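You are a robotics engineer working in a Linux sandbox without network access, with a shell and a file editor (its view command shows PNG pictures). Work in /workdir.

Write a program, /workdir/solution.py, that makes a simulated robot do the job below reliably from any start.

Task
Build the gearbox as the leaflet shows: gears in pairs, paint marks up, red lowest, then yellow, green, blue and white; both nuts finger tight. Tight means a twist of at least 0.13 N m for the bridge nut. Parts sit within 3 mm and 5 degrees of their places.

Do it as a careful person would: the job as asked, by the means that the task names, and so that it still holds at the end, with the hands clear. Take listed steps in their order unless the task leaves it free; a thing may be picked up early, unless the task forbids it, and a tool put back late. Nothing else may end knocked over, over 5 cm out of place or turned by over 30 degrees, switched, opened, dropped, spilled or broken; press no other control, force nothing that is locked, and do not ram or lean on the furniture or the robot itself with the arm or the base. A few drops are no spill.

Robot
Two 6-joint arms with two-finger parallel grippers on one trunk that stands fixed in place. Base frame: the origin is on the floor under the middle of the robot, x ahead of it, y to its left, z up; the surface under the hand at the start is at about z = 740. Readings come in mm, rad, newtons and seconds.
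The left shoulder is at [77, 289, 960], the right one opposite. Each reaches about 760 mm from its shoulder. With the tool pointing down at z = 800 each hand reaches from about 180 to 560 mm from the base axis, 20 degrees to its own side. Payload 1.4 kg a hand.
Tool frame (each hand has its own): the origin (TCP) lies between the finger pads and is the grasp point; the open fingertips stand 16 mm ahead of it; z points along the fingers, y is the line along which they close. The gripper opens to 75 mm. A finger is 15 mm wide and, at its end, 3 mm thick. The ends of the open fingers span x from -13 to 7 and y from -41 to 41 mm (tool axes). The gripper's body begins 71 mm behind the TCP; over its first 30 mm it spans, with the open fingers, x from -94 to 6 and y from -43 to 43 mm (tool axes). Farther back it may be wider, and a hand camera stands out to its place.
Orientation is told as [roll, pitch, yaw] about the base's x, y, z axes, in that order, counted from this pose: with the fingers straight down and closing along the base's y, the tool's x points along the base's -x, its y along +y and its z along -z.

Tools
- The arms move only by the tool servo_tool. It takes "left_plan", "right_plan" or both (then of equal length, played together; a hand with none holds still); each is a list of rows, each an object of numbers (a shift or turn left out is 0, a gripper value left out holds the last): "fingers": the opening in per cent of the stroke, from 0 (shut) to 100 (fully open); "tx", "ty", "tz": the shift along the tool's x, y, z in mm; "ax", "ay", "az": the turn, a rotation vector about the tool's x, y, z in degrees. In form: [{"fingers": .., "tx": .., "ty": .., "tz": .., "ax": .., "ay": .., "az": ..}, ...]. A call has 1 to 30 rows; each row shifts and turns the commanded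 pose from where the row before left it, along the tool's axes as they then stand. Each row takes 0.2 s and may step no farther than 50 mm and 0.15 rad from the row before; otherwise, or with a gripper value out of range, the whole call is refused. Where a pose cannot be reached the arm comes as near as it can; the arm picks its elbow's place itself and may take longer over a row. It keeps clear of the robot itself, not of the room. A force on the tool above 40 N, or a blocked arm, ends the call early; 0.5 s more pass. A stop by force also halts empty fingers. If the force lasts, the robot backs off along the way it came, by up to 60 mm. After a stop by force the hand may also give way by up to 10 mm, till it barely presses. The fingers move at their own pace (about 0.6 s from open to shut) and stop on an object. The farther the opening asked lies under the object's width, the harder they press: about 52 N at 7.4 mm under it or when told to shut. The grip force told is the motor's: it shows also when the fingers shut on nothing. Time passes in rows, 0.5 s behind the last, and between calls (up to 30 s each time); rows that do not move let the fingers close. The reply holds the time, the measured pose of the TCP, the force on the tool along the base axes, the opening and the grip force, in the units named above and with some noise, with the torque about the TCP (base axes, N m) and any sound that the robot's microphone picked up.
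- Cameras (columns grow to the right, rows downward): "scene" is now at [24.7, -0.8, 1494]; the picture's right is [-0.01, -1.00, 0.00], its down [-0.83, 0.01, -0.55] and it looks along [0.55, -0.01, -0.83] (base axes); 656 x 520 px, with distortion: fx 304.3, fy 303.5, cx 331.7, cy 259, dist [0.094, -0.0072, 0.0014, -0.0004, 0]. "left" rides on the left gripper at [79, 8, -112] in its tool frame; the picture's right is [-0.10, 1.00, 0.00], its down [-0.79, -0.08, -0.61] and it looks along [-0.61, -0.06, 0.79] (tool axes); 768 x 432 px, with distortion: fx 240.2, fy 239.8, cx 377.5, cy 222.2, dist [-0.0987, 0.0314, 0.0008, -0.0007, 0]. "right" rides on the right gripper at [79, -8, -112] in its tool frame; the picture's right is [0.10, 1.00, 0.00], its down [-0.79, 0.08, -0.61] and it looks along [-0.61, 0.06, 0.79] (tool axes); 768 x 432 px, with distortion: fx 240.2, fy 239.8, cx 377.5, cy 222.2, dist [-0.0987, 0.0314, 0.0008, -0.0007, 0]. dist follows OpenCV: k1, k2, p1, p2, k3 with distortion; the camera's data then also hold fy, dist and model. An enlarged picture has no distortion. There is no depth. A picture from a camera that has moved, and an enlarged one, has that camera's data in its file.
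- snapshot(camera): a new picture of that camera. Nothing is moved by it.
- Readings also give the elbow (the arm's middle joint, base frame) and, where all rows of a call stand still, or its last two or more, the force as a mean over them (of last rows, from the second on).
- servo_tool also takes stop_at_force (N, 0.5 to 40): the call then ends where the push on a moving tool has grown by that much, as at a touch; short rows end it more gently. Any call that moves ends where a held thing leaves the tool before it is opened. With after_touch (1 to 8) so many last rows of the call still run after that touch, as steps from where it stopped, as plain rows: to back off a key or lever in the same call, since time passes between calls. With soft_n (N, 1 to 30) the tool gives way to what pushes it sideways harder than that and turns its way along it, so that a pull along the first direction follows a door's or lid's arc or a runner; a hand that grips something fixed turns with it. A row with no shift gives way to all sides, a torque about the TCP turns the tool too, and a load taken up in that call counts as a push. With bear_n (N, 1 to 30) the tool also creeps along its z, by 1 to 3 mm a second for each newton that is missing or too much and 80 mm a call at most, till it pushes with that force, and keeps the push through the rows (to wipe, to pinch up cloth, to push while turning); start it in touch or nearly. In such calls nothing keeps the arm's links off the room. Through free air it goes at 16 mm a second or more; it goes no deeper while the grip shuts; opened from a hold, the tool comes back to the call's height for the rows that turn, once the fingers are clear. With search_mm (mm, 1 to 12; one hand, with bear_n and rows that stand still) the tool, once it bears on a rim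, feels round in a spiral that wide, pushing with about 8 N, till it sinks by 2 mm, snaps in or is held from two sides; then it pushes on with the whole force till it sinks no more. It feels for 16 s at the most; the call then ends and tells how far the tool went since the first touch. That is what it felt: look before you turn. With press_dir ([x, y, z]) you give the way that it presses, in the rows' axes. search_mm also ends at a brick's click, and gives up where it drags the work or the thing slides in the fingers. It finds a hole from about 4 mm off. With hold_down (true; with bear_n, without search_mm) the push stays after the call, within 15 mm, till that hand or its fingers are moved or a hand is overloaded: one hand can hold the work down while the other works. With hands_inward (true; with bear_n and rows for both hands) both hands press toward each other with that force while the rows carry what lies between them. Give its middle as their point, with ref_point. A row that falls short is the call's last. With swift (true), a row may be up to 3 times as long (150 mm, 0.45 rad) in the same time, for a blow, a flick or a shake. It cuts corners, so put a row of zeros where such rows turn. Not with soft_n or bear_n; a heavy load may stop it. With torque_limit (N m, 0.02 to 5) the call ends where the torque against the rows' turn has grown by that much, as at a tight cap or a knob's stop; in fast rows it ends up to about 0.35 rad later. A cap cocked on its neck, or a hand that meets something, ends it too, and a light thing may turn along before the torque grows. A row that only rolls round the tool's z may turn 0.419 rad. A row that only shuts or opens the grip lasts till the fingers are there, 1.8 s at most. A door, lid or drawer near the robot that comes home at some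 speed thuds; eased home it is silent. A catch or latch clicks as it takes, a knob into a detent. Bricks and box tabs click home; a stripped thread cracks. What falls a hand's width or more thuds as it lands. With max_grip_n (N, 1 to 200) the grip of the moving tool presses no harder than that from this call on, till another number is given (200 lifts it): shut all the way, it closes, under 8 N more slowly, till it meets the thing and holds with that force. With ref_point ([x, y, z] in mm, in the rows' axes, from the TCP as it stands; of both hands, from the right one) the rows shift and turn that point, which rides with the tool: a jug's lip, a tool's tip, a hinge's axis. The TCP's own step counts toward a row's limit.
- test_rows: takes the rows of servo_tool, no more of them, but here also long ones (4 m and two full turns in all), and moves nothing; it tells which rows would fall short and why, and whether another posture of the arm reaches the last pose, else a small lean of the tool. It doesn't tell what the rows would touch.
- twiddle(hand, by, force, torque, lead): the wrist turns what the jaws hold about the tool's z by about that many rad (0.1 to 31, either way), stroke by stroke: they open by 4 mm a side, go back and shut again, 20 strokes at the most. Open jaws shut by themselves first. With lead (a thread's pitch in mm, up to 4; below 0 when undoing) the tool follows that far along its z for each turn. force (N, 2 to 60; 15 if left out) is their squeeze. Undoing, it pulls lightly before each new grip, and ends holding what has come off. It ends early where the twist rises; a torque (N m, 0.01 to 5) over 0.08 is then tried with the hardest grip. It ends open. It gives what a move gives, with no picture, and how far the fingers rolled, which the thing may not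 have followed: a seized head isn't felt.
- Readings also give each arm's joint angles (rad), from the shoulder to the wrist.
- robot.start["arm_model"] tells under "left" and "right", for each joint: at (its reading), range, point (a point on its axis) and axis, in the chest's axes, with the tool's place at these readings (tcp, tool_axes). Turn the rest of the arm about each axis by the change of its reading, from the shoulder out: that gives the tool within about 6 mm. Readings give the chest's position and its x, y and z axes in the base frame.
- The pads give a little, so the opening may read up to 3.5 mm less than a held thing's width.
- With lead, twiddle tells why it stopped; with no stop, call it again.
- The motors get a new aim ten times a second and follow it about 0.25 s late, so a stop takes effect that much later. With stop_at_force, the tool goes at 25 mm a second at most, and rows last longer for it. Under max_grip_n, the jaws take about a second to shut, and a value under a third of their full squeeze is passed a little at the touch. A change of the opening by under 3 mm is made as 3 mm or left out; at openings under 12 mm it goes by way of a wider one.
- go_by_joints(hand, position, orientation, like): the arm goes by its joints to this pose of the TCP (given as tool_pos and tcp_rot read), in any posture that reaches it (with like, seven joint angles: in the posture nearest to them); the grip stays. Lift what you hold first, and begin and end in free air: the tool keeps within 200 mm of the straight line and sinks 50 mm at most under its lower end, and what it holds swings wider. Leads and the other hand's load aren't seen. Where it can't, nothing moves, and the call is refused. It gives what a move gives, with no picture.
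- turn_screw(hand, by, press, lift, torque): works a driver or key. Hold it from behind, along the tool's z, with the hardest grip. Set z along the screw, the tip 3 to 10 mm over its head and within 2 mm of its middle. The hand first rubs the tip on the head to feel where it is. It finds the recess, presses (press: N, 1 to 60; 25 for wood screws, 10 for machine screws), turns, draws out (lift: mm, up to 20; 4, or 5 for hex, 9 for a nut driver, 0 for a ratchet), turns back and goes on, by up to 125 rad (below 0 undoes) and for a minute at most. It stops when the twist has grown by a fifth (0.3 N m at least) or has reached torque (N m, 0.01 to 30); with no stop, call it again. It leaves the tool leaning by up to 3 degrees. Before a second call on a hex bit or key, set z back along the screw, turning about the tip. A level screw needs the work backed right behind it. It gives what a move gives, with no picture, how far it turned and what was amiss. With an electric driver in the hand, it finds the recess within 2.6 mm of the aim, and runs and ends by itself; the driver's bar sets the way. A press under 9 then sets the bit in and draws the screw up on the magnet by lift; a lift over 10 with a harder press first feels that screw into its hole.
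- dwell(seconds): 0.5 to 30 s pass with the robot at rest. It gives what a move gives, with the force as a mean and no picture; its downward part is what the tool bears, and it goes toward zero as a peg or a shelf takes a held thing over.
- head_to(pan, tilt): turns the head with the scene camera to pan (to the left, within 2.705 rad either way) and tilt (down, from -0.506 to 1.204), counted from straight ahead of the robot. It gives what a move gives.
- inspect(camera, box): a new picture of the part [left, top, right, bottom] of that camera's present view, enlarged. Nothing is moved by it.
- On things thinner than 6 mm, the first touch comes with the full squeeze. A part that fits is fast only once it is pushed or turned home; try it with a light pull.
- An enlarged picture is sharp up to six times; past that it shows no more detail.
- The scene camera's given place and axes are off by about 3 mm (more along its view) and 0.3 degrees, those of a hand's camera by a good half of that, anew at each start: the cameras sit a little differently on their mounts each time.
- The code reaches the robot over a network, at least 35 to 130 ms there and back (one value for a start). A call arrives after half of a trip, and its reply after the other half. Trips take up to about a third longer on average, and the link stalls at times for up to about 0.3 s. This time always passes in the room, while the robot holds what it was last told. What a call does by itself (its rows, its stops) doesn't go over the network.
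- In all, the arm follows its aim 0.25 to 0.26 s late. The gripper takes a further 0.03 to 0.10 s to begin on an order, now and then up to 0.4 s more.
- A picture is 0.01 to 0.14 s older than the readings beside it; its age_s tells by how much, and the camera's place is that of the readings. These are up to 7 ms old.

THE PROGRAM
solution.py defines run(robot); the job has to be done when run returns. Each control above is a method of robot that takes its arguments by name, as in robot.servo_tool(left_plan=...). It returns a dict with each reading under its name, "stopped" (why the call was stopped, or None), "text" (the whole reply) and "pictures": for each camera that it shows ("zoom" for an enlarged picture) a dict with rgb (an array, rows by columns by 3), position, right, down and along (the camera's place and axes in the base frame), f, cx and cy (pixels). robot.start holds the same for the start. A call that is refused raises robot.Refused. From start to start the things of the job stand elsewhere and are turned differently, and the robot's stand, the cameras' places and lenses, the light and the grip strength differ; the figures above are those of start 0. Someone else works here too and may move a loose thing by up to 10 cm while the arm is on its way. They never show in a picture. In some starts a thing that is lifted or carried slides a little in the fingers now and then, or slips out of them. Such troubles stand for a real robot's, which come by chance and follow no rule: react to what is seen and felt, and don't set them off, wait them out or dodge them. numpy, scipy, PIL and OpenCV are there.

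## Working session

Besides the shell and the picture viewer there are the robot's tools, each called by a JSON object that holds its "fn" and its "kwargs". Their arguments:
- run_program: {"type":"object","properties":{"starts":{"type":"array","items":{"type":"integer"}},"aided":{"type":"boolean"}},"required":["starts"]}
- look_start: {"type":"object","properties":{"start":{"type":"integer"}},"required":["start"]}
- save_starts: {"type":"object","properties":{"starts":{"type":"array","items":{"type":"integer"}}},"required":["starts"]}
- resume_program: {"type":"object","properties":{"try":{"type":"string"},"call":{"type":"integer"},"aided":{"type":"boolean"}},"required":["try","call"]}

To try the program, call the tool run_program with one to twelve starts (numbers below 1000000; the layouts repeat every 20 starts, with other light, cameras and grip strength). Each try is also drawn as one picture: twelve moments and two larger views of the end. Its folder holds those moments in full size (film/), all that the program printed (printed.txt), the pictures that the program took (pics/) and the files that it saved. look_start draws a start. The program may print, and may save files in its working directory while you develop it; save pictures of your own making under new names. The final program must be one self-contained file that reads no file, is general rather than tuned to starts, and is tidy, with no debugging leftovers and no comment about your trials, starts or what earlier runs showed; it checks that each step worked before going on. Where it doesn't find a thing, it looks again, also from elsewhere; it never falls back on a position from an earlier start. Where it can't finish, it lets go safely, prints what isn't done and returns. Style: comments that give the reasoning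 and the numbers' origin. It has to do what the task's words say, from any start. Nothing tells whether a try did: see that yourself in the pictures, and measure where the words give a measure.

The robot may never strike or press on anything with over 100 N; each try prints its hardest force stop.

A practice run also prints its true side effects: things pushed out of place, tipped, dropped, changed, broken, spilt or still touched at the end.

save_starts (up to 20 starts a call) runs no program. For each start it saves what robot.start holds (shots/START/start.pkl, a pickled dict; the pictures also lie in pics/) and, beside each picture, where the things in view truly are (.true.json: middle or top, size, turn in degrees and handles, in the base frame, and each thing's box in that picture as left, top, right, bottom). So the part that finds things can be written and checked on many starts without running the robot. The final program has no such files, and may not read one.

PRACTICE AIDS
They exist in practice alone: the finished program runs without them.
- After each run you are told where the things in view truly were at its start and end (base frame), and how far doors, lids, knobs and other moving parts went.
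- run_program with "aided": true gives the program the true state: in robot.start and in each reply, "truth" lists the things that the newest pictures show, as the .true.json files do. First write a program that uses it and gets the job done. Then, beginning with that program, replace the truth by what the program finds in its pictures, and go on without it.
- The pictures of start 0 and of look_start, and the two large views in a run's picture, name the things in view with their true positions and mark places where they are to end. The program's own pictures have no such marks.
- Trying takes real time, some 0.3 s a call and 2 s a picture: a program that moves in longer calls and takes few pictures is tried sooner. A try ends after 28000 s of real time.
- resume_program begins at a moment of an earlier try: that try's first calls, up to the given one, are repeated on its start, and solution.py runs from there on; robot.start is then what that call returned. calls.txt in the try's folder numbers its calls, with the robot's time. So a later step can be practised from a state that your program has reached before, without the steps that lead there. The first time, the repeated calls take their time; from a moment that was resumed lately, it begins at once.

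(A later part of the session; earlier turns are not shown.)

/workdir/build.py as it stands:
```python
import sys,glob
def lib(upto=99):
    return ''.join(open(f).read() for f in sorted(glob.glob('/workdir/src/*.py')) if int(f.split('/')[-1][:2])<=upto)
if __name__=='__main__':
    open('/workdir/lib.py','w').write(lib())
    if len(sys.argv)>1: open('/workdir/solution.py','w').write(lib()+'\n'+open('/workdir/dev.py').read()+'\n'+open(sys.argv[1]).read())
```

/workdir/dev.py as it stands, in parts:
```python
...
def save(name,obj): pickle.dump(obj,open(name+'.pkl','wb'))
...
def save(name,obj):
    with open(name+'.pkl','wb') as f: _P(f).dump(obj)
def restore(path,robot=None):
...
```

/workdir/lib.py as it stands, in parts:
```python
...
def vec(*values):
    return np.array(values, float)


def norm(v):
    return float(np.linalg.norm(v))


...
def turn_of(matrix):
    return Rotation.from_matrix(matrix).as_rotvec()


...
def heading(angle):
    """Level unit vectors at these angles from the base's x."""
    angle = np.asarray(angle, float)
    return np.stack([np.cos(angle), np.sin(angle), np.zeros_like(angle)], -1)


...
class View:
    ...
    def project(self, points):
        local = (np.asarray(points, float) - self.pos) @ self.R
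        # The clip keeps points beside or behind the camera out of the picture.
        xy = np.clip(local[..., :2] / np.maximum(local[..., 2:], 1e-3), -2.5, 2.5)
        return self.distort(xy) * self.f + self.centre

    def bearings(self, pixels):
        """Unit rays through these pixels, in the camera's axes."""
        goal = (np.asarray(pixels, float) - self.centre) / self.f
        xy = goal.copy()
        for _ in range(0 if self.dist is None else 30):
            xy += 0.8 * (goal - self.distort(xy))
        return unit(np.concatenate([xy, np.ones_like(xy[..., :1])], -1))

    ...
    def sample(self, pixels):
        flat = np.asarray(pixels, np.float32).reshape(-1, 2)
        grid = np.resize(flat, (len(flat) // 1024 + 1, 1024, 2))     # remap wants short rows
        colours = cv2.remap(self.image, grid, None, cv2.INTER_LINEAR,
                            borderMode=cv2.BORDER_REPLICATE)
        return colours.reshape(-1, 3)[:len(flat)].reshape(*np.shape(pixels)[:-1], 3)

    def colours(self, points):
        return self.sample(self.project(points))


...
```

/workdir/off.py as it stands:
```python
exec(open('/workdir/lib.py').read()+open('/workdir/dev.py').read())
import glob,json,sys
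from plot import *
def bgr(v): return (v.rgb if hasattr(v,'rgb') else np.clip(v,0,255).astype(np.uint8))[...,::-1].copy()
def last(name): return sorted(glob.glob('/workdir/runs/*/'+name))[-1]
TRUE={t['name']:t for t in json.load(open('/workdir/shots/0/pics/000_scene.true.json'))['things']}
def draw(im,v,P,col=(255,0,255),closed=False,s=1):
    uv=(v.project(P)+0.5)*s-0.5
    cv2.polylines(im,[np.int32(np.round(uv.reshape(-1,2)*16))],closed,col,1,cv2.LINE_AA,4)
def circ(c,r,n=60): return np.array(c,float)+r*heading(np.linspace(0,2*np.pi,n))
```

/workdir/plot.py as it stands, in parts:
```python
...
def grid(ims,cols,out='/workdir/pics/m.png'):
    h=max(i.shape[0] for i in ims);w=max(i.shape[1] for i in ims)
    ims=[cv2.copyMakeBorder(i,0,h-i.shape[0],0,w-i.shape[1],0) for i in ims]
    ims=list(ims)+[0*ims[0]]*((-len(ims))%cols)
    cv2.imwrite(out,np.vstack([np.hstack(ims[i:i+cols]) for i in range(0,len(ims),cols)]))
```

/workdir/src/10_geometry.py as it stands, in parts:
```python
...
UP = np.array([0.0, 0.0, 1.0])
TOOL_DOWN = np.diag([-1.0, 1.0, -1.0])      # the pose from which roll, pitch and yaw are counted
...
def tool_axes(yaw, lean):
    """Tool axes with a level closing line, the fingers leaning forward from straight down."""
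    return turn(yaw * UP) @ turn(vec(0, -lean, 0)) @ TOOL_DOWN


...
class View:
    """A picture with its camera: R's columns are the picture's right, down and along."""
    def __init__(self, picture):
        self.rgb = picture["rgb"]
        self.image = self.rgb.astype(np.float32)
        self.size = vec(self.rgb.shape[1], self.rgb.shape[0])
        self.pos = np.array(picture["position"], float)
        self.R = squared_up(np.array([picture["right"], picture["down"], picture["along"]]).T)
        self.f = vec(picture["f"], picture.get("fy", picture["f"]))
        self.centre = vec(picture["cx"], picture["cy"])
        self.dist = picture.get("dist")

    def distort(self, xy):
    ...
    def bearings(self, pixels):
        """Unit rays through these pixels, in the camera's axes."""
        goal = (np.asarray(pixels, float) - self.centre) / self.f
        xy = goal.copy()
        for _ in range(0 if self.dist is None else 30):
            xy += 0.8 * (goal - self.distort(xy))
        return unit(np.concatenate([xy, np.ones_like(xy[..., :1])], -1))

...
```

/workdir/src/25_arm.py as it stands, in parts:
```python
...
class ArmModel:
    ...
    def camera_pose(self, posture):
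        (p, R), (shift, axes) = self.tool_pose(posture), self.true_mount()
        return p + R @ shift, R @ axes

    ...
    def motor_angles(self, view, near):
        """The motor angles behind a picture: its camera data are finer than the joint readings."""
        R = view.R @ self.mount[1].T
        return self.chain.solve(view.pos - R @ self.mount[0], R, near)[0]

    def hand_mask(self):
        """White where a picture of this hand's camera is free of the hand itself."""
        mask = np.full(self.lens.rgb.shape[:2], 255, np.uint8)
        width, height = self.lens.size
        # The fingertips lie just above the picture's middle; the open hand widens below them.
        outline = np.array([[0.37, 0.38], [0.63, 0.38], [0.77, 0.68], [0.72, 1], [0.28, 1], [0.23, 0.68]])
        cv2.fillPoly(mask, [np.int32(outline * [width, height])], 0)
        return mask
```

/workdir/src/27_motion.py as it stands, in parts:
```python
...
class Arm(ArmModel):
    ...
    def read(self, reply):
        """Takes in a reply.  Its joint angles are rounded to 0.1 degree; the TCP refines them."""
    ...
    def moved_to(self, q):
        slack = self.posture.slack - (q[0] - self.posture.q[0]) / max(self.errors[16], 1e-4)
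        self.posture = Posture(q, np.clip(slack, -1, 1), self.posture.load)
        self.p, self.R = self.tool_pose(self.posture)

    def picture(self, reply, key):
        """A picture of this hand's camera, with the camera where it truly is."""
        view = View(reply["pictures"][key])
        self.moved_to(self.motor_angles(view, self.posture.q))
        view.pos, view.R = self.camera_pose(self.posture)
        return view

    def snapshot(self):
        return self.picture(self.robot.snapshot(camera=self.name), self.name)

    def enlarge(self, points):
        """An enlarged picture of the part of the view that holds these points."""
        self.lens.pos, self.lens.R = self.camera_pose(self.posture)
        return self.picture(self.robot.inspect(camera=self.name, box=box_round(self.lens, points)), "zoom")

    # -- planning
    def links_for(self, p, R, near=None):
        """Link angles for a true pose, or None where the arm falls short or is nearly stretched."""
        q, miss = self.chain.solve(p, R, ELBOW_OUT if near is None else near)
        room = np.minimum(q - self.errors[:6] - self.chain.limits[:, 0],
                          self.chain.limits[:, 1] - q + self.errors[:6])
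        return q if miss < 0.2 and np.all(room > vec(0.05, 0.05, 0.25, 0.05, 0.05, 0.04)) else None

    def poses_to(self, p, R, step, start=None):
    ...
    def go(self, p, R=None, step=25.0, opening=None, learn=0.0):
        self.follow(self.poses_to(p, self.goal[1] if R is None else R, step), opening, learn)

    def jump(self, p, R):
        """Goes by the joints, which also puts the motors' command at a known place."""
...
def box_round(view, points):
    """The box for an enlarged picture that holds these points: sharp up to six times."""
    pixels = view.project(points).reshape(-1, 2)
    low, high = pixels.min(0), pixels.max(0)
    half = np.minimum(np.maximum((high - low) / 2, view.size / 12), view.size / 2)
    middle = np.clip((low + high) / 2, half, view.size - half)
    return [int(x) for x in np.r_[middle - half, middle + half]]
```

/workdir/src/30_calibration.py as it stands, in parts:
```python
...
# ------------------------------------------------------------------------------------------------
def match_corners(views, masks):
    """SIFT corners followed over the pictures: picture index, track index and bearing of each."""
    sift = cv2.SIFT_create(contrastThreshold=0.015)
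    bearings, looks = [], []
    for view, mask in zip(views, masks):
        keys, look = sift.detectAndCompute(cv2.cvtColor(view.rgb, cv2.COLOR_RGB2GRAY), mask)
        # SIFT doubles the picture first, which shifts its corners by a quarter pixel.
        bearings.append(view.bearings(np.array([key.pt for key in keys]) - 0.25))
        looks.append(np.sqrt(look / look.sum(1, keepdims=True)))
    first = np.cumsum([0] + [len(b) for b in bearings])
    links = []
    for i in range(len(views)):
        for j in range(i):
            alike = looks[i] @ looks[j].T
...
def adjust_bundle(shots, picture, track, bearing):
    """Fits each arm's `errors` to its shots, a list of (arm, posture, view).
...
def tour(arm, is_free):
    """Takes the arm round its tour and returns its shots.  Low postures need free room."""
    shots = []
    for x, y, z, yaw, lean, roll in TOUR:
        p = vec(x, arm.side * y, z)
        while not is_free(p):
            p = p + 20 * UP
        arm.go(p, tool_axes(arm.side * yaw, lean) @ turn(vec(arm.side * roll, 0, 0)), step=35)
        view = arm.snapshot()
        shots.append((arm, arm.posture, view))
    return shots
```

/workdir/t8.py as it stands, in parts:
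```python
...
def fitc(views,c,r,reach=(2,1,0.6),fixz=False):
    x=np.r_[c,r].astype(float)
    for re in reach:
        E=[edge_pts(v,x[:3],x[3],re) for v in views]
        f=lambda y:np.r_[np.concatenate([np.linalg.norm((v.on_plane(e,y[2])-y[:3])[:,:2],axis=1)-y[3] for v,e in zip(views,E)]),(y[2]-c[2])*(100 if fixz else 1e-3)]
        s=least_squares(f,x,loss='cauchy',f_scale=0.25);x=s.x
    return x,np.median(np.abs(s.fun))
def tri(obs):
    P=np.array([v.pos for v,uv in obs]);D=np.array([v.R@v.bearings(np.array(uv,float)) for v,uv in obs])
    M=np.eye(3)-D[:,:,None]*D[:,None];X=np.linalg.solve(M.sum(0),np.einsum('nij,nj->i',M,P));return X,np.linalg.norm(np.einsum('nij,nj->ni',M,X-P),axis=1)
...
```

```bash
cd /workdir && cat > t12.py <<'E'
from off import *
V=restore('runs/010_start18/views.pkl')
def shift(a,z,lab):
    s=z.f[0]/a.f[0]
    c=a.project(z.pos+300*z.R@z.bearings(z.size/2));h=(z.size/2/s*0.7).astype(int)
    if s<1.3: c=vec(384,110);h=(250,70)
    g=np.stack(np.meshgrid(np.arange(-h[0],h[0]),np.arange(-h[1],h[1])),-1)+np.round(c)
    im=z.image
    if s>1.3: z.image=cv2.GaussianBlur(im,(0,0),s*0.7)
    A=a.sample(g).mean(2);b=z.colours(a.pos+300*a.bearings(g)@a.R.T).mean(2);z.image=im
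    W=np.eye(2,3,dtype=np.float32)
    try: cc,W=cv2.findTransformECC(b,A,W,cv2.MOTION_TRANSLATION)
    except: print(lab,'fail');return
    print(lab,z.size,'s %.2f'%s,c.round(),W[:,2],'%.3f'%cc,(z.pos-a.pos), 1e3*turn_of(z.R@a.R.T))
for h in V:
    o=V[h]
    for k,z in enumerate(o):
        if k!=1: shift(o[1],z,h+' raw-%d'%k)
    for k in (3,4,5,6): shift(o[2],o[k],h+' full-%d'%k)
    shift(o[3],o[5],'3-5');shift(o[5],o[6],'5-6')
grid([bgr(V['left'][k]) for k in (1,2,4,5)],2)
E
python t12.py
```

```text
left raw-0 [768. 432.] s 1.00 [384. 110.] [0.14 0.  ] 0.997 [0.2 0.  0.1] [-0.49 -0.67  0.28]
left raw-2 [768. 435.] s 0.94 [384. 110.] [-0.41 -0.08] 0.986 [0. 0. 0.] [ 0.04  0.04 -0.01]
left raw-3 [768. 435.] s 1.84 [385. 101.] [-0.53 -0.18] 0.982 [0. 0. 0.] [ 0.04  0.04 -0.06]
left raw-4 [768. 435.] s 2.75 [385. 108.] [-0.53 -0.36] 0.971 [0. 0. 0.] [ 0.04  0.04 -0.06]
left raw-5 [768. 435.] s 5.60 [384. 115.] [-0.64 -0.25] 0.964 [ 0.   0.  -0.1] [ 0.01  0.04 -0.1 ]
left raw-6 [768. 435.] s 5.60 [385. 116.] [-0.66 -0.26] 0.964 [ 0.   0.  -0.1] [ 0.01  0.04 -0.1 ]
left raw-7 [768. 435.] s 5.33 [165. 117.] [-0.34 -0.45] 0.864 [ 0.   0.  -0.1] [ 0.04  0.11 -0.1 ]
left raw-8 [768. 435.] s 5.32 [602. 117.] [-0.72 -0.12] 0.967 [ 0.   0.  -0.1] [ 0.04  0.11 -0.12]
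left raw-9 [768. 435.] s 2.79 [138. 172.] [-0.7  -0.24] 0.971 [ 0.   0.  -0.1] [ 0.04  0.11 -0.12]
left raw-10 [768. 432.] s 1.00 [384. 110.] [-0.03  0.03] 0.999 [ 0.   0.  -0.1] [ 0.04  0.14 -0.13]
left full-3 [768. 435.] s 1.96 [386. 108.] [-0.15 -0.1 ] 0.992 [0. 0. 0.] [-0.    0.   -0.05]
left full-4 [768. 435.] s 2.92 [386. 114.] [-0.16 -0.29] 0.984 [0. 0. 0.] [-0.    0.   -0.05]
left full-5 [768. 435.] s 5.96 [385. 122.] [-0.29 -0.34] 0.965 [ 0.   0.  -0.1] [-0.03  0.   -0.08]
left full-6 [768. 435.] s 5.96 [386. 123.] [-0.3  -0.37] 0.964 [ 0.   0.  -0.1] [-0.03  0.   -0.08]
3-5 [768. 435.] s 3.04 [383. 244.] [-0.14 -0.31] 0.989 [ 0.   0.  -0.1] [-0.03  0.   -0.04]
5-6 [768. 435.] s 1.00 [384. 110.] [-0.07 -0.13] 0.999 [0. 0. 0.] [0. 0. 0.]
right raw-0 [768. 432.] s 1.00 [384. 110.] [-0.01  0.14] 0.997 [0.2 0.  0.1] [ 0.24 -0.84 -0.53]
right raw-2 [768. 435.] s 0.94 [384. 110.] [-0.42 -0.25] 0.990 [0. 0. 0.] [0. 0. 0.]
right raw-3 [768. 435.] s 1.84 [385. 101.] [-0.65 -0.34] 0.985 [0. 0. 0.] [0. 0. 0.]
right raw-4 [768. 435.] s 2.75 [385. 108.] [-0.93 -0.44] 0.981 [0. 0. 0.] [0. 0. 0.]
right raw-5 [768. 435.] s 5.60 [384. 115.] [-1.07 -0.69] 0.983 [ 0.   0.  -0.1] [0. 0. 0.]
right raw-6 [768. 435.] s 5.60 [385. 116.] [-0.98 -0.7 ] 0.984 [ 0.   0.  -0.1] [-0.    0.03  0.02]
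right raw-7 [768. 435.] s 5.33 [165. 117.] [-0.81 -0.47] 0.975 [ 0.   0.  -0.1] [-0.    0.03  0.02]
right raw-8 [768. 435.] s 5.32 [602. 117.] [-0.98 -0.75] 0.978 [ 0.   0.  -0.1] [-0.02  0.07  0.02]
right raw-9 [768. 435.] s 2.79 [138. 172.] [-0.73 -0.3 ] 0.988 [ 0.   0.  -0.1] [-0.02  0.11  0.  ]
right raw-10 [768. 432.] s 1.00 [384. 110.] [-0.01  0.03] 0.999 [ 0.   0.  -0.1] [-0.06  0.11  0.08]
right full-3 [768. 435.] s 1.96 [386. 108.] [-0.23 -0.12] 0.993 [0. 0. 0.] [0. 0. 0.]
right full-4 [768. 435.] s 2.92 [386. 114.] [-0.3  -0.21] 0.992 [0. 0. 0.] [0. 0. 0.]
right full-5 [768. 435.] s 5.96 [385. 122.] [-0.06 -0.35] 0.989 [ 0.   0.  -0.1] [0. 0. 0.]
right full-6 [768. 435.] s 5.96 [386. 123.] [ 0.   -0.36] 0.987 [ 0.   0.  -0.1] [-0.    0.03  0.02]
3-5 [768. 435.] s 3.04 [383. 244.] [-0.   -0.22] 0.997 [ 0.   0.  -0.1] [0. 0. 0.]
5-6 [768. 435.] s 1.00 [384. 110.] [-0.01 -0.1 ] 0.999 [0. 0. 0.] [-0.    0.03  0.02]
```

View /workdir/pics/m.png

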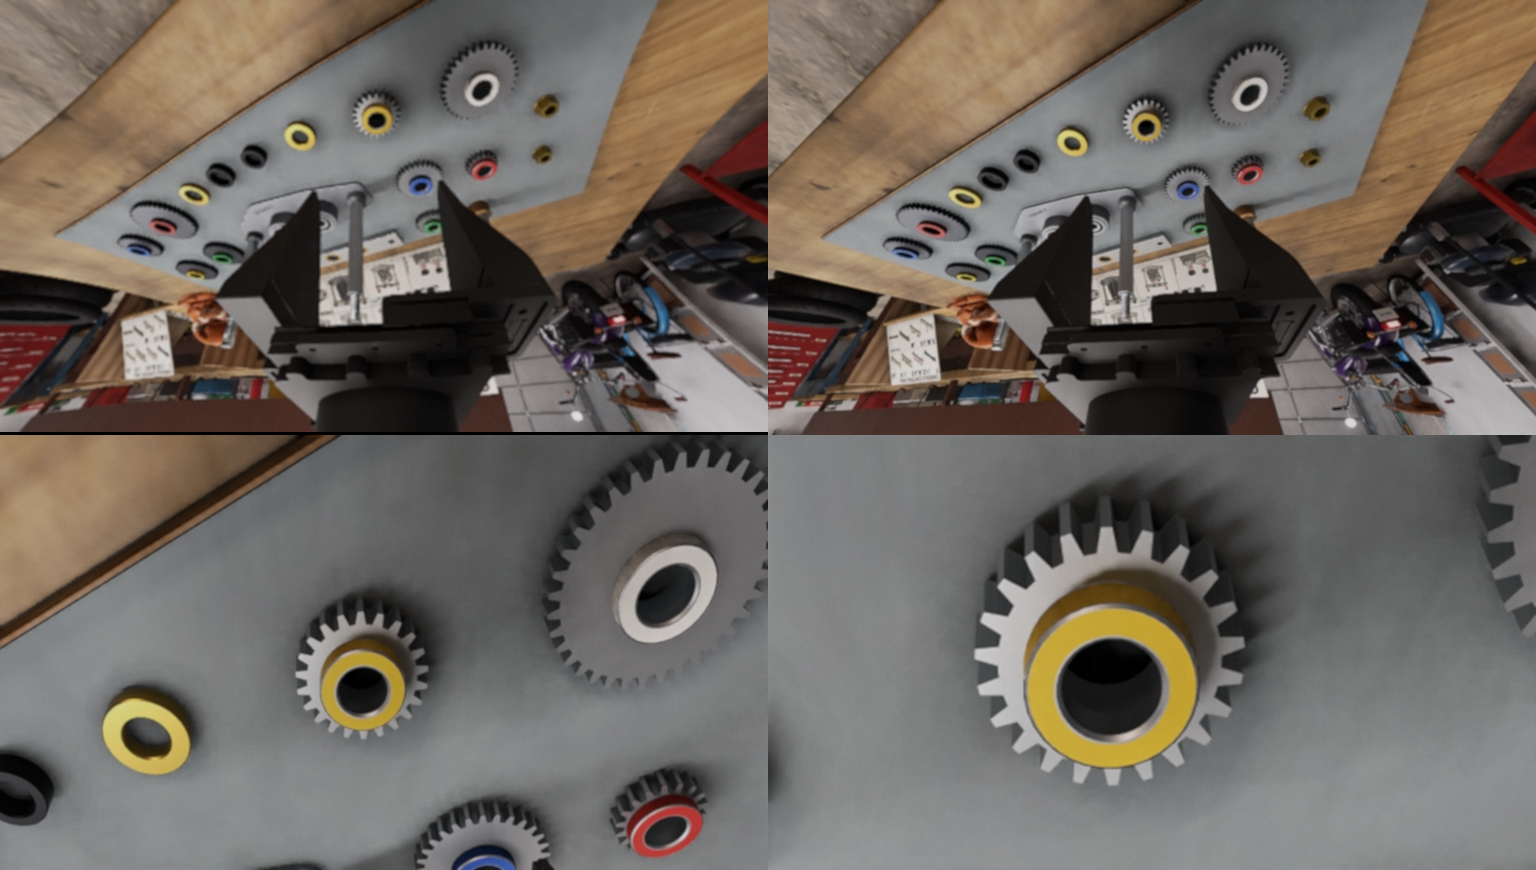

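```bash
cd /workdir && python - <<'E'
import re
s=open('src/10_geometry.py').read()
s=s.replace('''        self.centre = vec(picture["cx"], picture["cy"])
''','''        self.centre = vec(picture["cx"], picture["cy"]) - 0.5     # told from the pixel's corner
''')
s=s.replace('''        """Unit rays through these pixels, in the camera's axes."""
        goal = (np.asarray(pixels, float) - self.centre) / self.f
        xy = goal.copy()
        for _ in range(0 if self.dist is None else 30):
            xy += 0.8 * (goal - self.distort(xy))
''','''        """Unit rays through these pixels of an enlarged picture, in the camera's axes."""
        xy = (np.asarray(pixels, float) - self.centre) / self.f
''')
open('src/10_geometry.py','w').write(s)
s=open('src/27_motion.py').read()
a=s.index('    def picture(self, reply, key):');b=s.index('    # -- planning')
s=s[:a]+'''    def look(self, points=None):
        """A picture, free of distortion, of the part of the view that holds these points (or of
        all of it), with the camera where it truly is."""
        self.lens.pos, self.lens.R = self.camera_pose(self.posture)
        reply = self.robot.inspect(camera=self.name, box=box_round(self.lens, points))
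        view = View(reply["pictures"]["zoom"])
        self.moved_to(self.motor_angles(view, self.posture.q))
        view.pos, view.R = self.camera_pose(self.posture)
        view.hand = self.p, self.R, self.gap
        return view

'''+s[b:]
s=s.replace('''    pixels = view.project(points).reshape(-1, 2)
''','''    if points is None:
        return [0, 0, *map(int, view.size)]
    pixels = view.project(points).reshape(-1, 2)
''')
open('src/27_motion.py','w').write(s)
s=open('src/30_calibration.py').read()
s=s.replace('view = arm.snapshot()','view = arm.look()')
open('src/30_calibration.py','w').write(s)
s=open('src/25_arm.py').read()
s=s.replace('''    def hand_mask(self):
        """White where a picture of this hand's camera is free of the hand itself."""
        mask = np.full(self.lens.rgb.shape[:2], 255, np.uint8)
        width, height = self.lens.size
        # The fingertips lie just above the picture's middle; the open hand widens below them.
        outline = np.array([[0.37, 0.38], [0.63, 0.38], [0.77, 0.68], [0.72, 1], [0.28, 1], [0.23, 0.68]])
        cv2.fillPoly(mask, [np.int32(outline * [width, height])], 0)
        return mask

''','')
open('src/25_arm.py','w').write(s)
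s=open('src/30_calibration.py').read()
s=s.replace('def match_corners(views, masks):','''def hand_mask(view):
    """White where a hand camera's whole picture is free of the hand itself."""
    mask = np.full(view.rgb.shape[:2], 255, np.uint8)
    # The fingertips lie just above the picture's middle; the open hand widens below them.
    outline = [(0.37, 0.38), (0.63, 0.38), (0.77, 0.68), (0.72, 1), (0.28, 1), (0.23, 0.68)]
    return cv2.fillPoly(mask, [np.int32(outline * view.size)], 0)


def match_corners(views):''').replace('for view, mask in zip(views, masks):','for view in views:').replace('COLOR_RGB2GRAY), mask)','COLOR_RGB2GRAY), hand_mask(view))')
open('src/30_calibration.py','w').write(s)
E
cat >> dev.py <<'E'
def cube(c,r): return np.array(c)+r*np.array([[i,j,k] for i in(-1,1) for j in(-1,1) for k in(-1,1)])
E
cat > e5.py <<'E'
def run(robot):
    arms=[Arm(robot,h) for h in ('left','right')];L,Rr=arms
    park=lambda a: a.go(vec(270,a.side*450,1000),TOOL_DOWN,step=35)
    for a in arms: a.jump(vec(270,a.side*450,1000),TOOL_DOWN)
    shots=[]
    for a in arms: shots+=tour(a,lambda p:True);park(a)
    t=time.time()
    m=match_corners([x[2] for x in shots])
    e=adjust_bundle(shots,*m);print(len(m[0]),e,time.time()-t)
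    for k,a in enumerate(arms):
        x=a.errors;print(np.degrees(x[:6]),x[6:9],np.degrees(x[9:]))
        a.moved_to(a.posture.q);a.goal=(a.p,a.R)
    robot.dwell(seconds=0.5)
    save('cal',(arms,shots,adjust_bundle.dev))
    V={}
    def look(a,tag,p,yaw,lean,names):
        a.go(vec(*p),tool_axes(yaw,lean),step=30)
        for n in names.split(): V.setdefault(n,{})[tag]=a.look(cube(*T[n]))
    T=dict(b1=([474,22,775],22),b2=([474,-39,775],22),s1=([474,85,905],18),s2=([478,-116,905],18),br1=([600,40,760],40),br2=([600,-90,760],40),
      n1=([490,330,758],12),n2=([420,310,758],12),c1=([360,65,756],15),c2=([360,-125,756],15),v1=([355,0,756],15),v2=([355,-60,756],15),
      yb=([375,150,762],20),rb=([495,240,762],15),yd=([510,-355,762],35),rd=([375,-225,762],35),t1=([590,225,900],12),t2=([590,-295,900],12),u1=([590,225,765],20),u2=([590,-295,765],20))
    look(L,'l1',(430,330,830),0,0.0,'n1 n2 rb yb u1')
    look(L,'l2',(400,260,800),0.6,0.5,'n1 n2 rb u1')
    look(L,'l3',(470,330,810),-1.0,0.4,'n1 n2 rb u1')
    L.go(L.goal[0]+180*UP)
    look(L,'l3b',(560,225,960),-0.2,0.55,'t1')
    look(L,'l3c',(540,260,960),-0.8,0.55,'t1')
    look(L,'l4',(470,40,970),-0.5,0.45,'b1 b2 s1 s2 br1 br2')
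    look(L,'l5',(420,100,950),-1.0,0.3,'b1 b2 s1 s2 br1')
    look(L,'l5b',(390,0,950),0.3,0.3,'b1 b2 s1 s2')
    look(L,'l6',(400,10,830),-0.1,0.15,'b1 b2 c1 v1 v2 br1')
    look(L,'l7',(340,90,800),-0.5,0.4,'c1 v1 v2 c2 yb b1')
    L.go(L.goal[0]+200*UP);park(L)
    look(Rr,'r1',(480,-300,840),0,0.2,'yd rd u2')
    Rr.go(Rr.goal[0]+150*UP)
    look(Rr,'r2',(560,-295,960),0.0,0.5,'t2')
    look(Rr,'r3',(540,-330,960),0.8,0.55,'t2')
    look(Rr,'r4',(470,-60,970),0.5,0.45,'b1 b2 s1 s2 br1 br2')
    look(Rr,'r5',(420,-140,950),1.0,0.3,'b1 b2 s1 s2 br2')
    look(Rr,'r6',(400,-40,830),0.1,0.15,'b1 b2 c2 v1 v2 br2')
    look(Rr,'r7',(340,-150,800),0.5,0.4,'c1 v1 v2 c2 rd b2')
    Rr.go(Rr.goal[0]+200*UP);park(Rr)
    save('views',V)
E
python build.py e5.py
```

```text
(no output)
```

{"fn": "run_program", "kwargs": {"starts": [18]}}

```text
start 18: the program ran to its end; ended at 138 s after 154 calls; force stops 0; side effects: none; picture: runs/011_start18/film.png
truly, at the start (base frame, mm): thin gear shaft middle [590.0, 225.0, 829.0], turned -90.0 degrees; small thrust collar middle [360.0, 65.0, 756.0], turned -90.0 degrees; red marked bright gear middle [495.0, 240.0, 761.0], turned -90.0 degrees; yellow marked bright gear middle [375.0, 150.0, 761.0], turned -90.0 degrees; green marked bright gear middle [585.0, 150.0, 761.0], turned -90.0 degrees; blue marked bright gear middle [485.0, 160.0, 761.0], turned -90.0 degrees; white marked bright gear middle [390.0, 250.0, 761.0], turned -90.0 degrees; small shaft sleeve middle [355.0, 0.0, 758.0], turned -90.0 degrees; thick gear shaft middle [590.0, -295.0, 829.0], turned -90.0 degrees; large thrust collar middle [360.0, -125.0, 756.0], turned -90.0 degrees; red marked dark gear middle [375.0,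 -225.0, 761.0], turned -90.0 degrees; yellow marked dark gear middle [510.0, -355.0, 761.0], turned -90.0 degrees; green marked dark gear middle [490.0, -235.0, 761.0], turned -90.0 degrees; blue marked dark gear middle [395.0, -345.0, 761.0], turned -90.0 degrees; white marked dark gear middle [587.0, -210.0, 761.0], turned -90.0 degrees; large shaft sleeve middle [355.0, -60.0, 758.0], turned -90.0 degrees
truly, at the end (base frame, mm): thin gear shaft middle [590.0, 225.0, 829.0], turned -90.0 degrees; small thrust collar middle [360.0, 65.0, 756.0], turned -90.0 degrees; red marked bright gear middle [495.0, 240.0, 761.0], turned -90.0 degrees; yellow marked bright gear middle [375.0, 150.0, 761.0], turned -90.0 degrees; green marked bright gear middle [585.0, 150.0, 761.0], turned -90.0 degrees; blue marked bright gear middle [485.0, 160.0, 761.0], turned -90.0 degrees; white marked bright gear middle [390.0, 250.0, 761.0], turned -90.0 degrees; small shaft sleeve middle [355.0, 0.0, 758.0], turned -90.0 degrees; thick gear shaft middle [590.0, -295.0, 829.0], turned -90.0 degrees; large thrust collar middle [360.0, -125.0, 756.0], turned -90.0 degrees; red marked dark gear middle [375.0, -225.0, 761.0], turned -90.0 degrees; yellow marked dark gear middle [510.0, -355.0, 761.0], turned -90.0 degrees; green marked dark gear middle [490.0, -235.0, 761.0], turned -90.0 degrees; blue marked dark gear middle [395.0, -345.0, 761.0], turned -90.0 degrees; white marked dark gear middle [587.0, -210.0, 761.0], turned -90.0 degrees; large shaft sleeve middle [355.0, -60.0, 758.0], turned -90.0 degrees
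3258 0.14104179237437464 8.724234104156494
[-2.04  0.75  0.09  1.29 -0.97 -3.68] [-0.82 -0.87 -0.89] [ 0.09 -0.1   0.02  0.02  0.02  0.44  0.55  0.17]
[ 2.1   0.63 -0.35 -2.87  0.02 -3.9 ] [-1.62  0.93 -1.73] [ 0.13  0.33 -0.03  0.04  0.02  0.21  0.4   0.16]
```

```bash
cd /workdir && cat runs/009_start18/printed.txt; tail -3 runs/011_start18/calls.txt; grep -n dwell runs/011_start18/calls.txt; cat > t13.py <<'E'
from off import *
V=restore('runs/011_start18/views.pkl')
def small(v,t,s=0.5):
    im=cv2.resize(bgr(v),None,fx=s,fy=s,interpolation=cv2.INTER_AREA);cv2.putText(im,t,(3,14),0,0.5,(255,0,255));return im
ims=[small(v,n+' '+t) for n in sys.argv[1].split() for t,v in V[n].items() if len(sys.argv)<3 or t in sys.argv[2].split()]
grid(ims,4)
E
python t13.py "b1 s1 br1 br2" "l4 l5 l6 l7 r4 r5 r6"
```

```text
1557 0.17454052961088637 9.658504962921143
[-2.18  0.83 -0.06  1.41 -1.02 -3.76] [-0.14 -0.33 -1.54] [-0.   -0.32  0.01  0.02  0.02  0.47  0.43  0.15]
 sd [0.12 0.21 0.22 0.16 0.06 0.19] [0.69 0.64 0.87] [0.07 0.08 0.17 0.01 0.02 0.08 0.15 0.03]
[ 2.16  0.55 -0.24 -2.92  0.03 -3.9 ] [-1.69  1.9  -2.41] [ 0.1   0.21 -0.05  0.03  0.02  0.25  0.34  0.16]
 sd [0.11 0.22 0.24 0.16 0.07 0.19] [0.63 0.62 0.85] [0.07 0.07 0.17 0.01 0.02 0.08 0.15 0.03]
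152 133.4 s inspect
153 135.6 s servo_tool
154 138.0 s servo_tool
61:61 76.2 s dwell
```

View /workdir/pics/m.png

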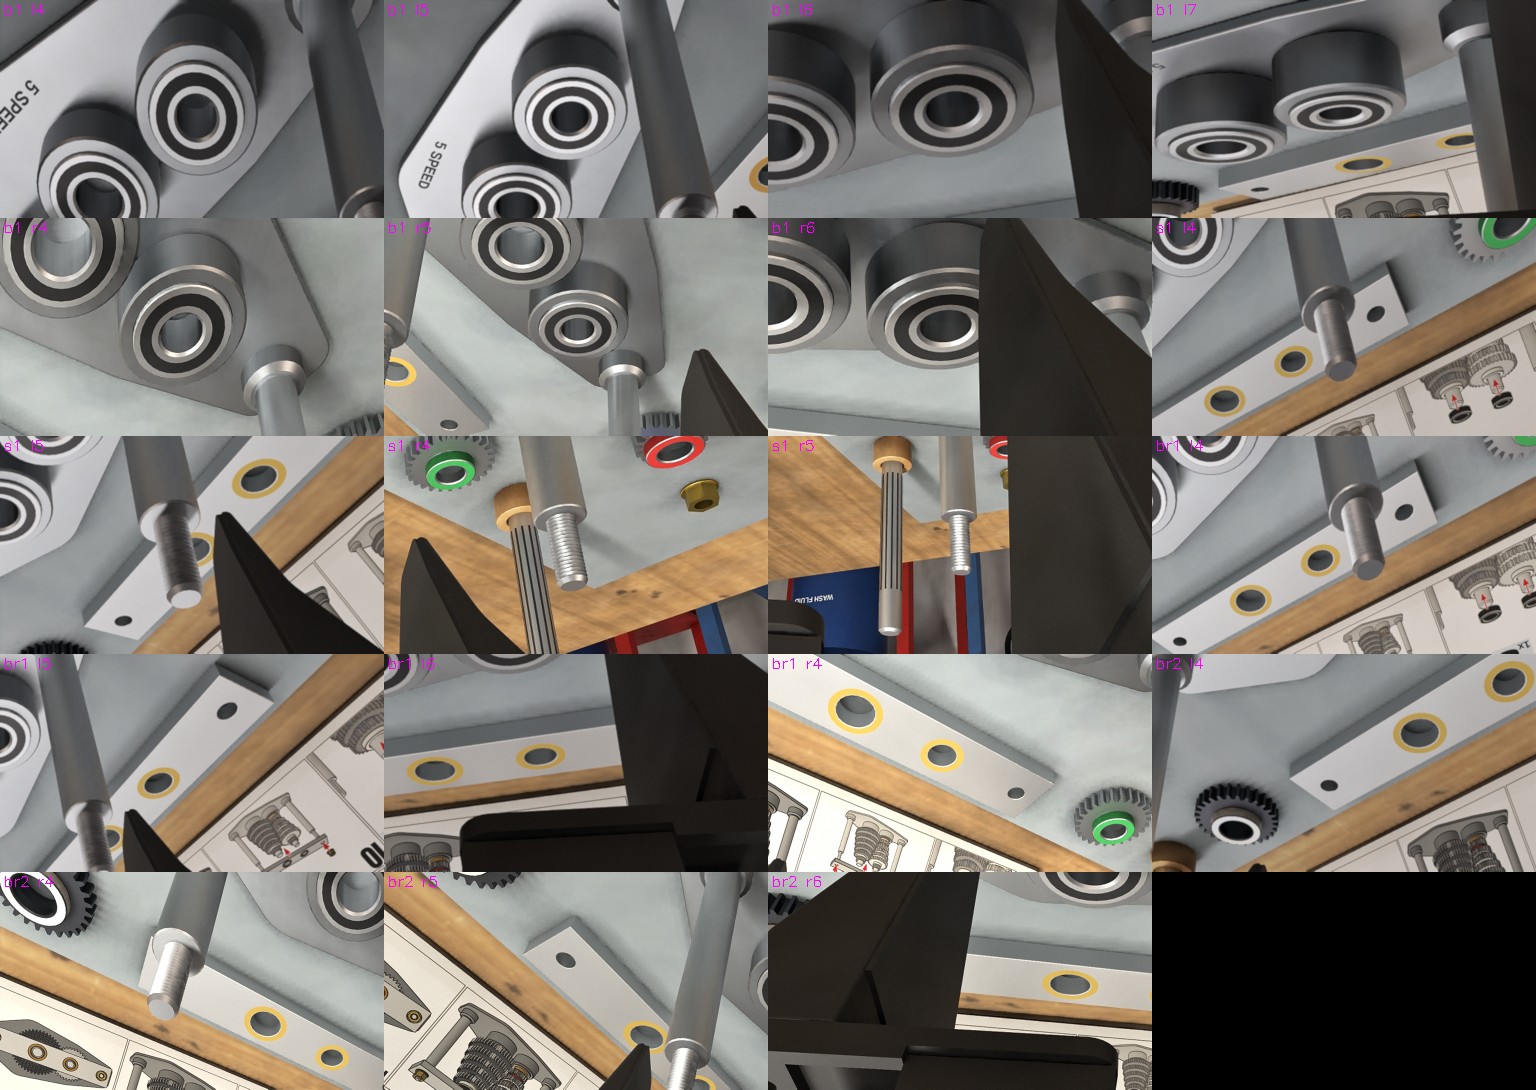

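```bash
cd /workdir && cat > t14.py <<'E'
from t8 import *
V=restore('runs/011_start18/views.pkl')
def ring(views,c,ri,ro,search=5):
    # per view: best horizontal offset for a ring with two radii, then free radii; then triangulate
    obs=[];rad=[]
    for v in views:
        g=np.arange(-search,search+.01,0.25);a=np.linspace(0,2*np.pi,36,endpoint=False)
        C=c+np.stack(np.broadcast_arrays(g[:,None],g[None],0),-1).reshape(-1,1,3)
        col=lambda r:v.colours(C+r*heading(a))
        f=np.stack([col(ri+0.7),col(ro-0.7)]);m=np.median(f,(0,2))[:,None]
        d=lambda x:np.minimum(np.linalg.norm(x-m,axis=-1),40).mean(1)
        s=d(col(ri-0.7))+d(col(ro+0.7))-d(f[0])-d(f[1]);x=C[s.argmax(),0]
        A,e1=fitc([v],x,ri,(0.7,.5,.4),True);B,e2=fitc([v],x,ro,(0.7,.5,.4),True)
        obs.append((v,v.project((A[:3]+B[:3])/2)));rad.append((A[3],B[3],norm(A[:3]-v.pos),norm(A[:2]-B[:2])))
    X,res=tri(obs);print('  X',X,'res',res)
    print('  r',np.array([[a*norm(X-v.pos)/d,b*norm(X-v.pos)/d,e] for (a,b,d,e),v in zip(rad,views)]).T.round(2).tolist())
    return X
if __name__=='__main__':
  for n,tags,c,ri,ro in [('b1','l4 l5 l5b l6 l7 r4 r5',(475,22,776),12.4,17.2),('b2','l4 l5b l6 r4 r5 r6 r7',(476,-39,776),15,19.6),
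    ('yb','l1 l7',(375,150,771),10,14.5),('rb','l1 l2 l3',(495,240,771),10,14.5),('rd','r1 r7',(375,-225,771),12.5,17),
    ('c1','l6 l7 r7',(360,65,760),9.5,16),('c2','l7 r6 r7',(360,-125,760),12,18.5),('v1','l6 l7 r6 r7',(355,0,764),9.5,13.5),('v2','l6 l7 r6 r7',(355,-60,764),12,16)]:
    print(n,c);ring([V[n][t] for t in tags.split()],vec(*c),ri,ro)
E
python t14.py;  python t13.py "n1 c1 v1 rd t1 u1" "l1 l2 l3 l6 l7 r7 r1 l3b l3c"
```

```text
b1 (475, 22, 776)
  X [473.14  20.52 774.64] res [1.11 0.6  0.5  0.59 0.46 0.52 0.52]
  r [[12.52, 12.59, 12.47, 12.42, 12.46, 12.44, 12.45], [17.28, 17.35, 17.22, 17.2, 17.06, 17.37, 17.4], [0.03, 0.02, 0.03, 0.05, 0.19, 0.02, 0.04]]
b2 (476, -39, 776)
  X [475.27 -41.3  774.8 ] res [0.78 0.44 0.86 0.65 0.15 0.72 0.54]
  r [[15.03, 14.93, 14.9, 14.92, 14.93, 14.79, 14.7], [19.79, 19.64, 19.67, 19.83, 19.87, 19.68, 19.54], [0.02, 0.03, 0.03, 0.01, 0.03, 0.05, 0.25]]
yb (375, 150, 771)
  X [371.29 151.9  771.65] res [2.04 2.04]
  r [[9.85, 9.71], [14.63, 14.19], [0.2, 0.34]]
rb (495, 240, 771)
  X [492.06 239.   773.3 ] res [2.54 0.86 2.87]
  r [[9.82, 9.47, 10.14], [14.12, 13.98, 14.58], [0.36, 0.8, 0.51]]
rd (375, -225, 771)
  X [ 370.92 -220.75  773.44] res [1.13 1.13]
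  r [[11.3, 11.78], [18.51, 16.22], [3.12, 0.78]]
c1 (360, 65, 760)
  X [359.55  69.65 758.73] res [1.73 0.74 2.36]
  r [[9.56, 9.54, 9.81], [16.01, 15.98, 16.23], [0.29, 0.18, 0.35]]
c2 (360, -125, 760)
  X [ 359.5 -119.9  760. ] res [3.61 4.88 1.65]
  r [[12.26, 11.71, 11.63], [18.58, 18.27, 18.11], [0.4, 0.2, 0.49]]
v1 (355, 0, 764)
  X [352.48   4.3  764.43] res [0.55 4.69 2.87 2.71]
  r [[9.55, 9.28, 9.72, 9.41], [13.39, 12.97, 13.51, 13.5], [0.14, 0.11, 0.28, 0.19]]
v2 (355, -60, 764)
  X [354.02 -57.75 766.72] res [6.51 2.71 4.2  4.41]
  r [[11.38, 11.64, 11.92, 11.96], [15.45, 15.52, 15.49, 15.85], [0.28, 0.24, 0.67, 0.02]]
```

View /workdir/pics/m.png

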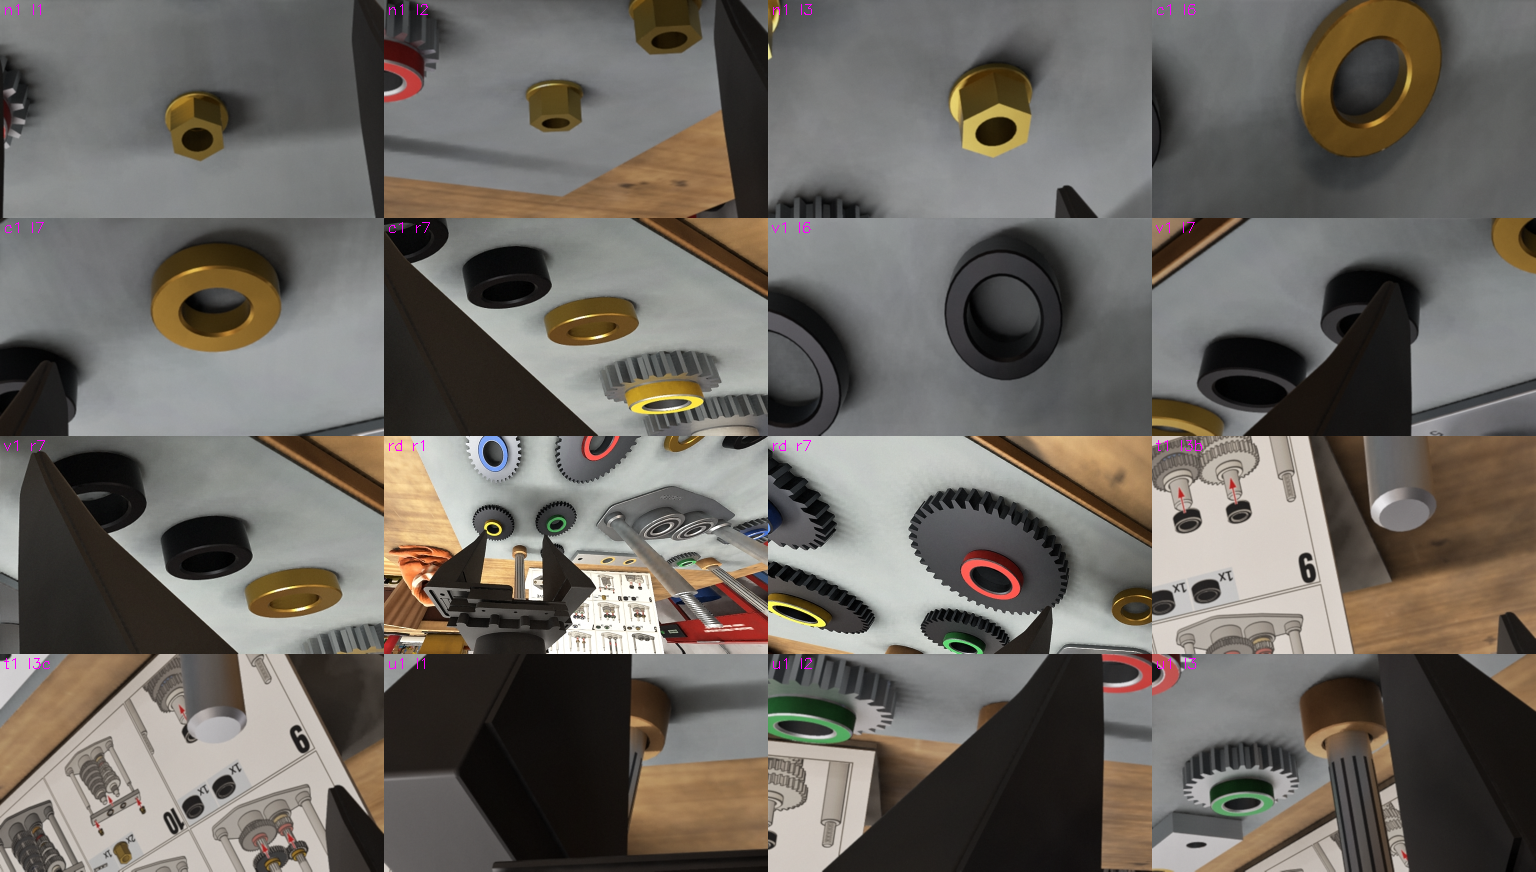

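```bash
cd /workdir && cat > t15.py <<'E'
from off import *
V=restore('runs/011_start18/views.pkl')
T=dict(yb=(375,150,771,15),rb=(495,240,771,15),rd=(375,-225,771,17.5),c1=(360,65,760,16.5),c2=(360,-125,760,19),v1=(355,0,764,14),v2=(355,-60,764,16.5),t1=(590,225,907,6.5),t2=(590,-295,907,9))
ims=[]
for n in T:
  for t,v in V[n].items():
    im=bgr(v)
    for c in T.values(): draw(im,v,circ(c[:3],c[3]))
    im=cv2.resize(im,None,fx=0.4,fy=0.4,interpolation=cv2.INTER_AREA);cv2.putText(im,n+' '+t,(3,14),0,0.5,(255,0,255));ims.append(im)
grid(ims,5)
E
python t15.py
```

```text
(no output)
```

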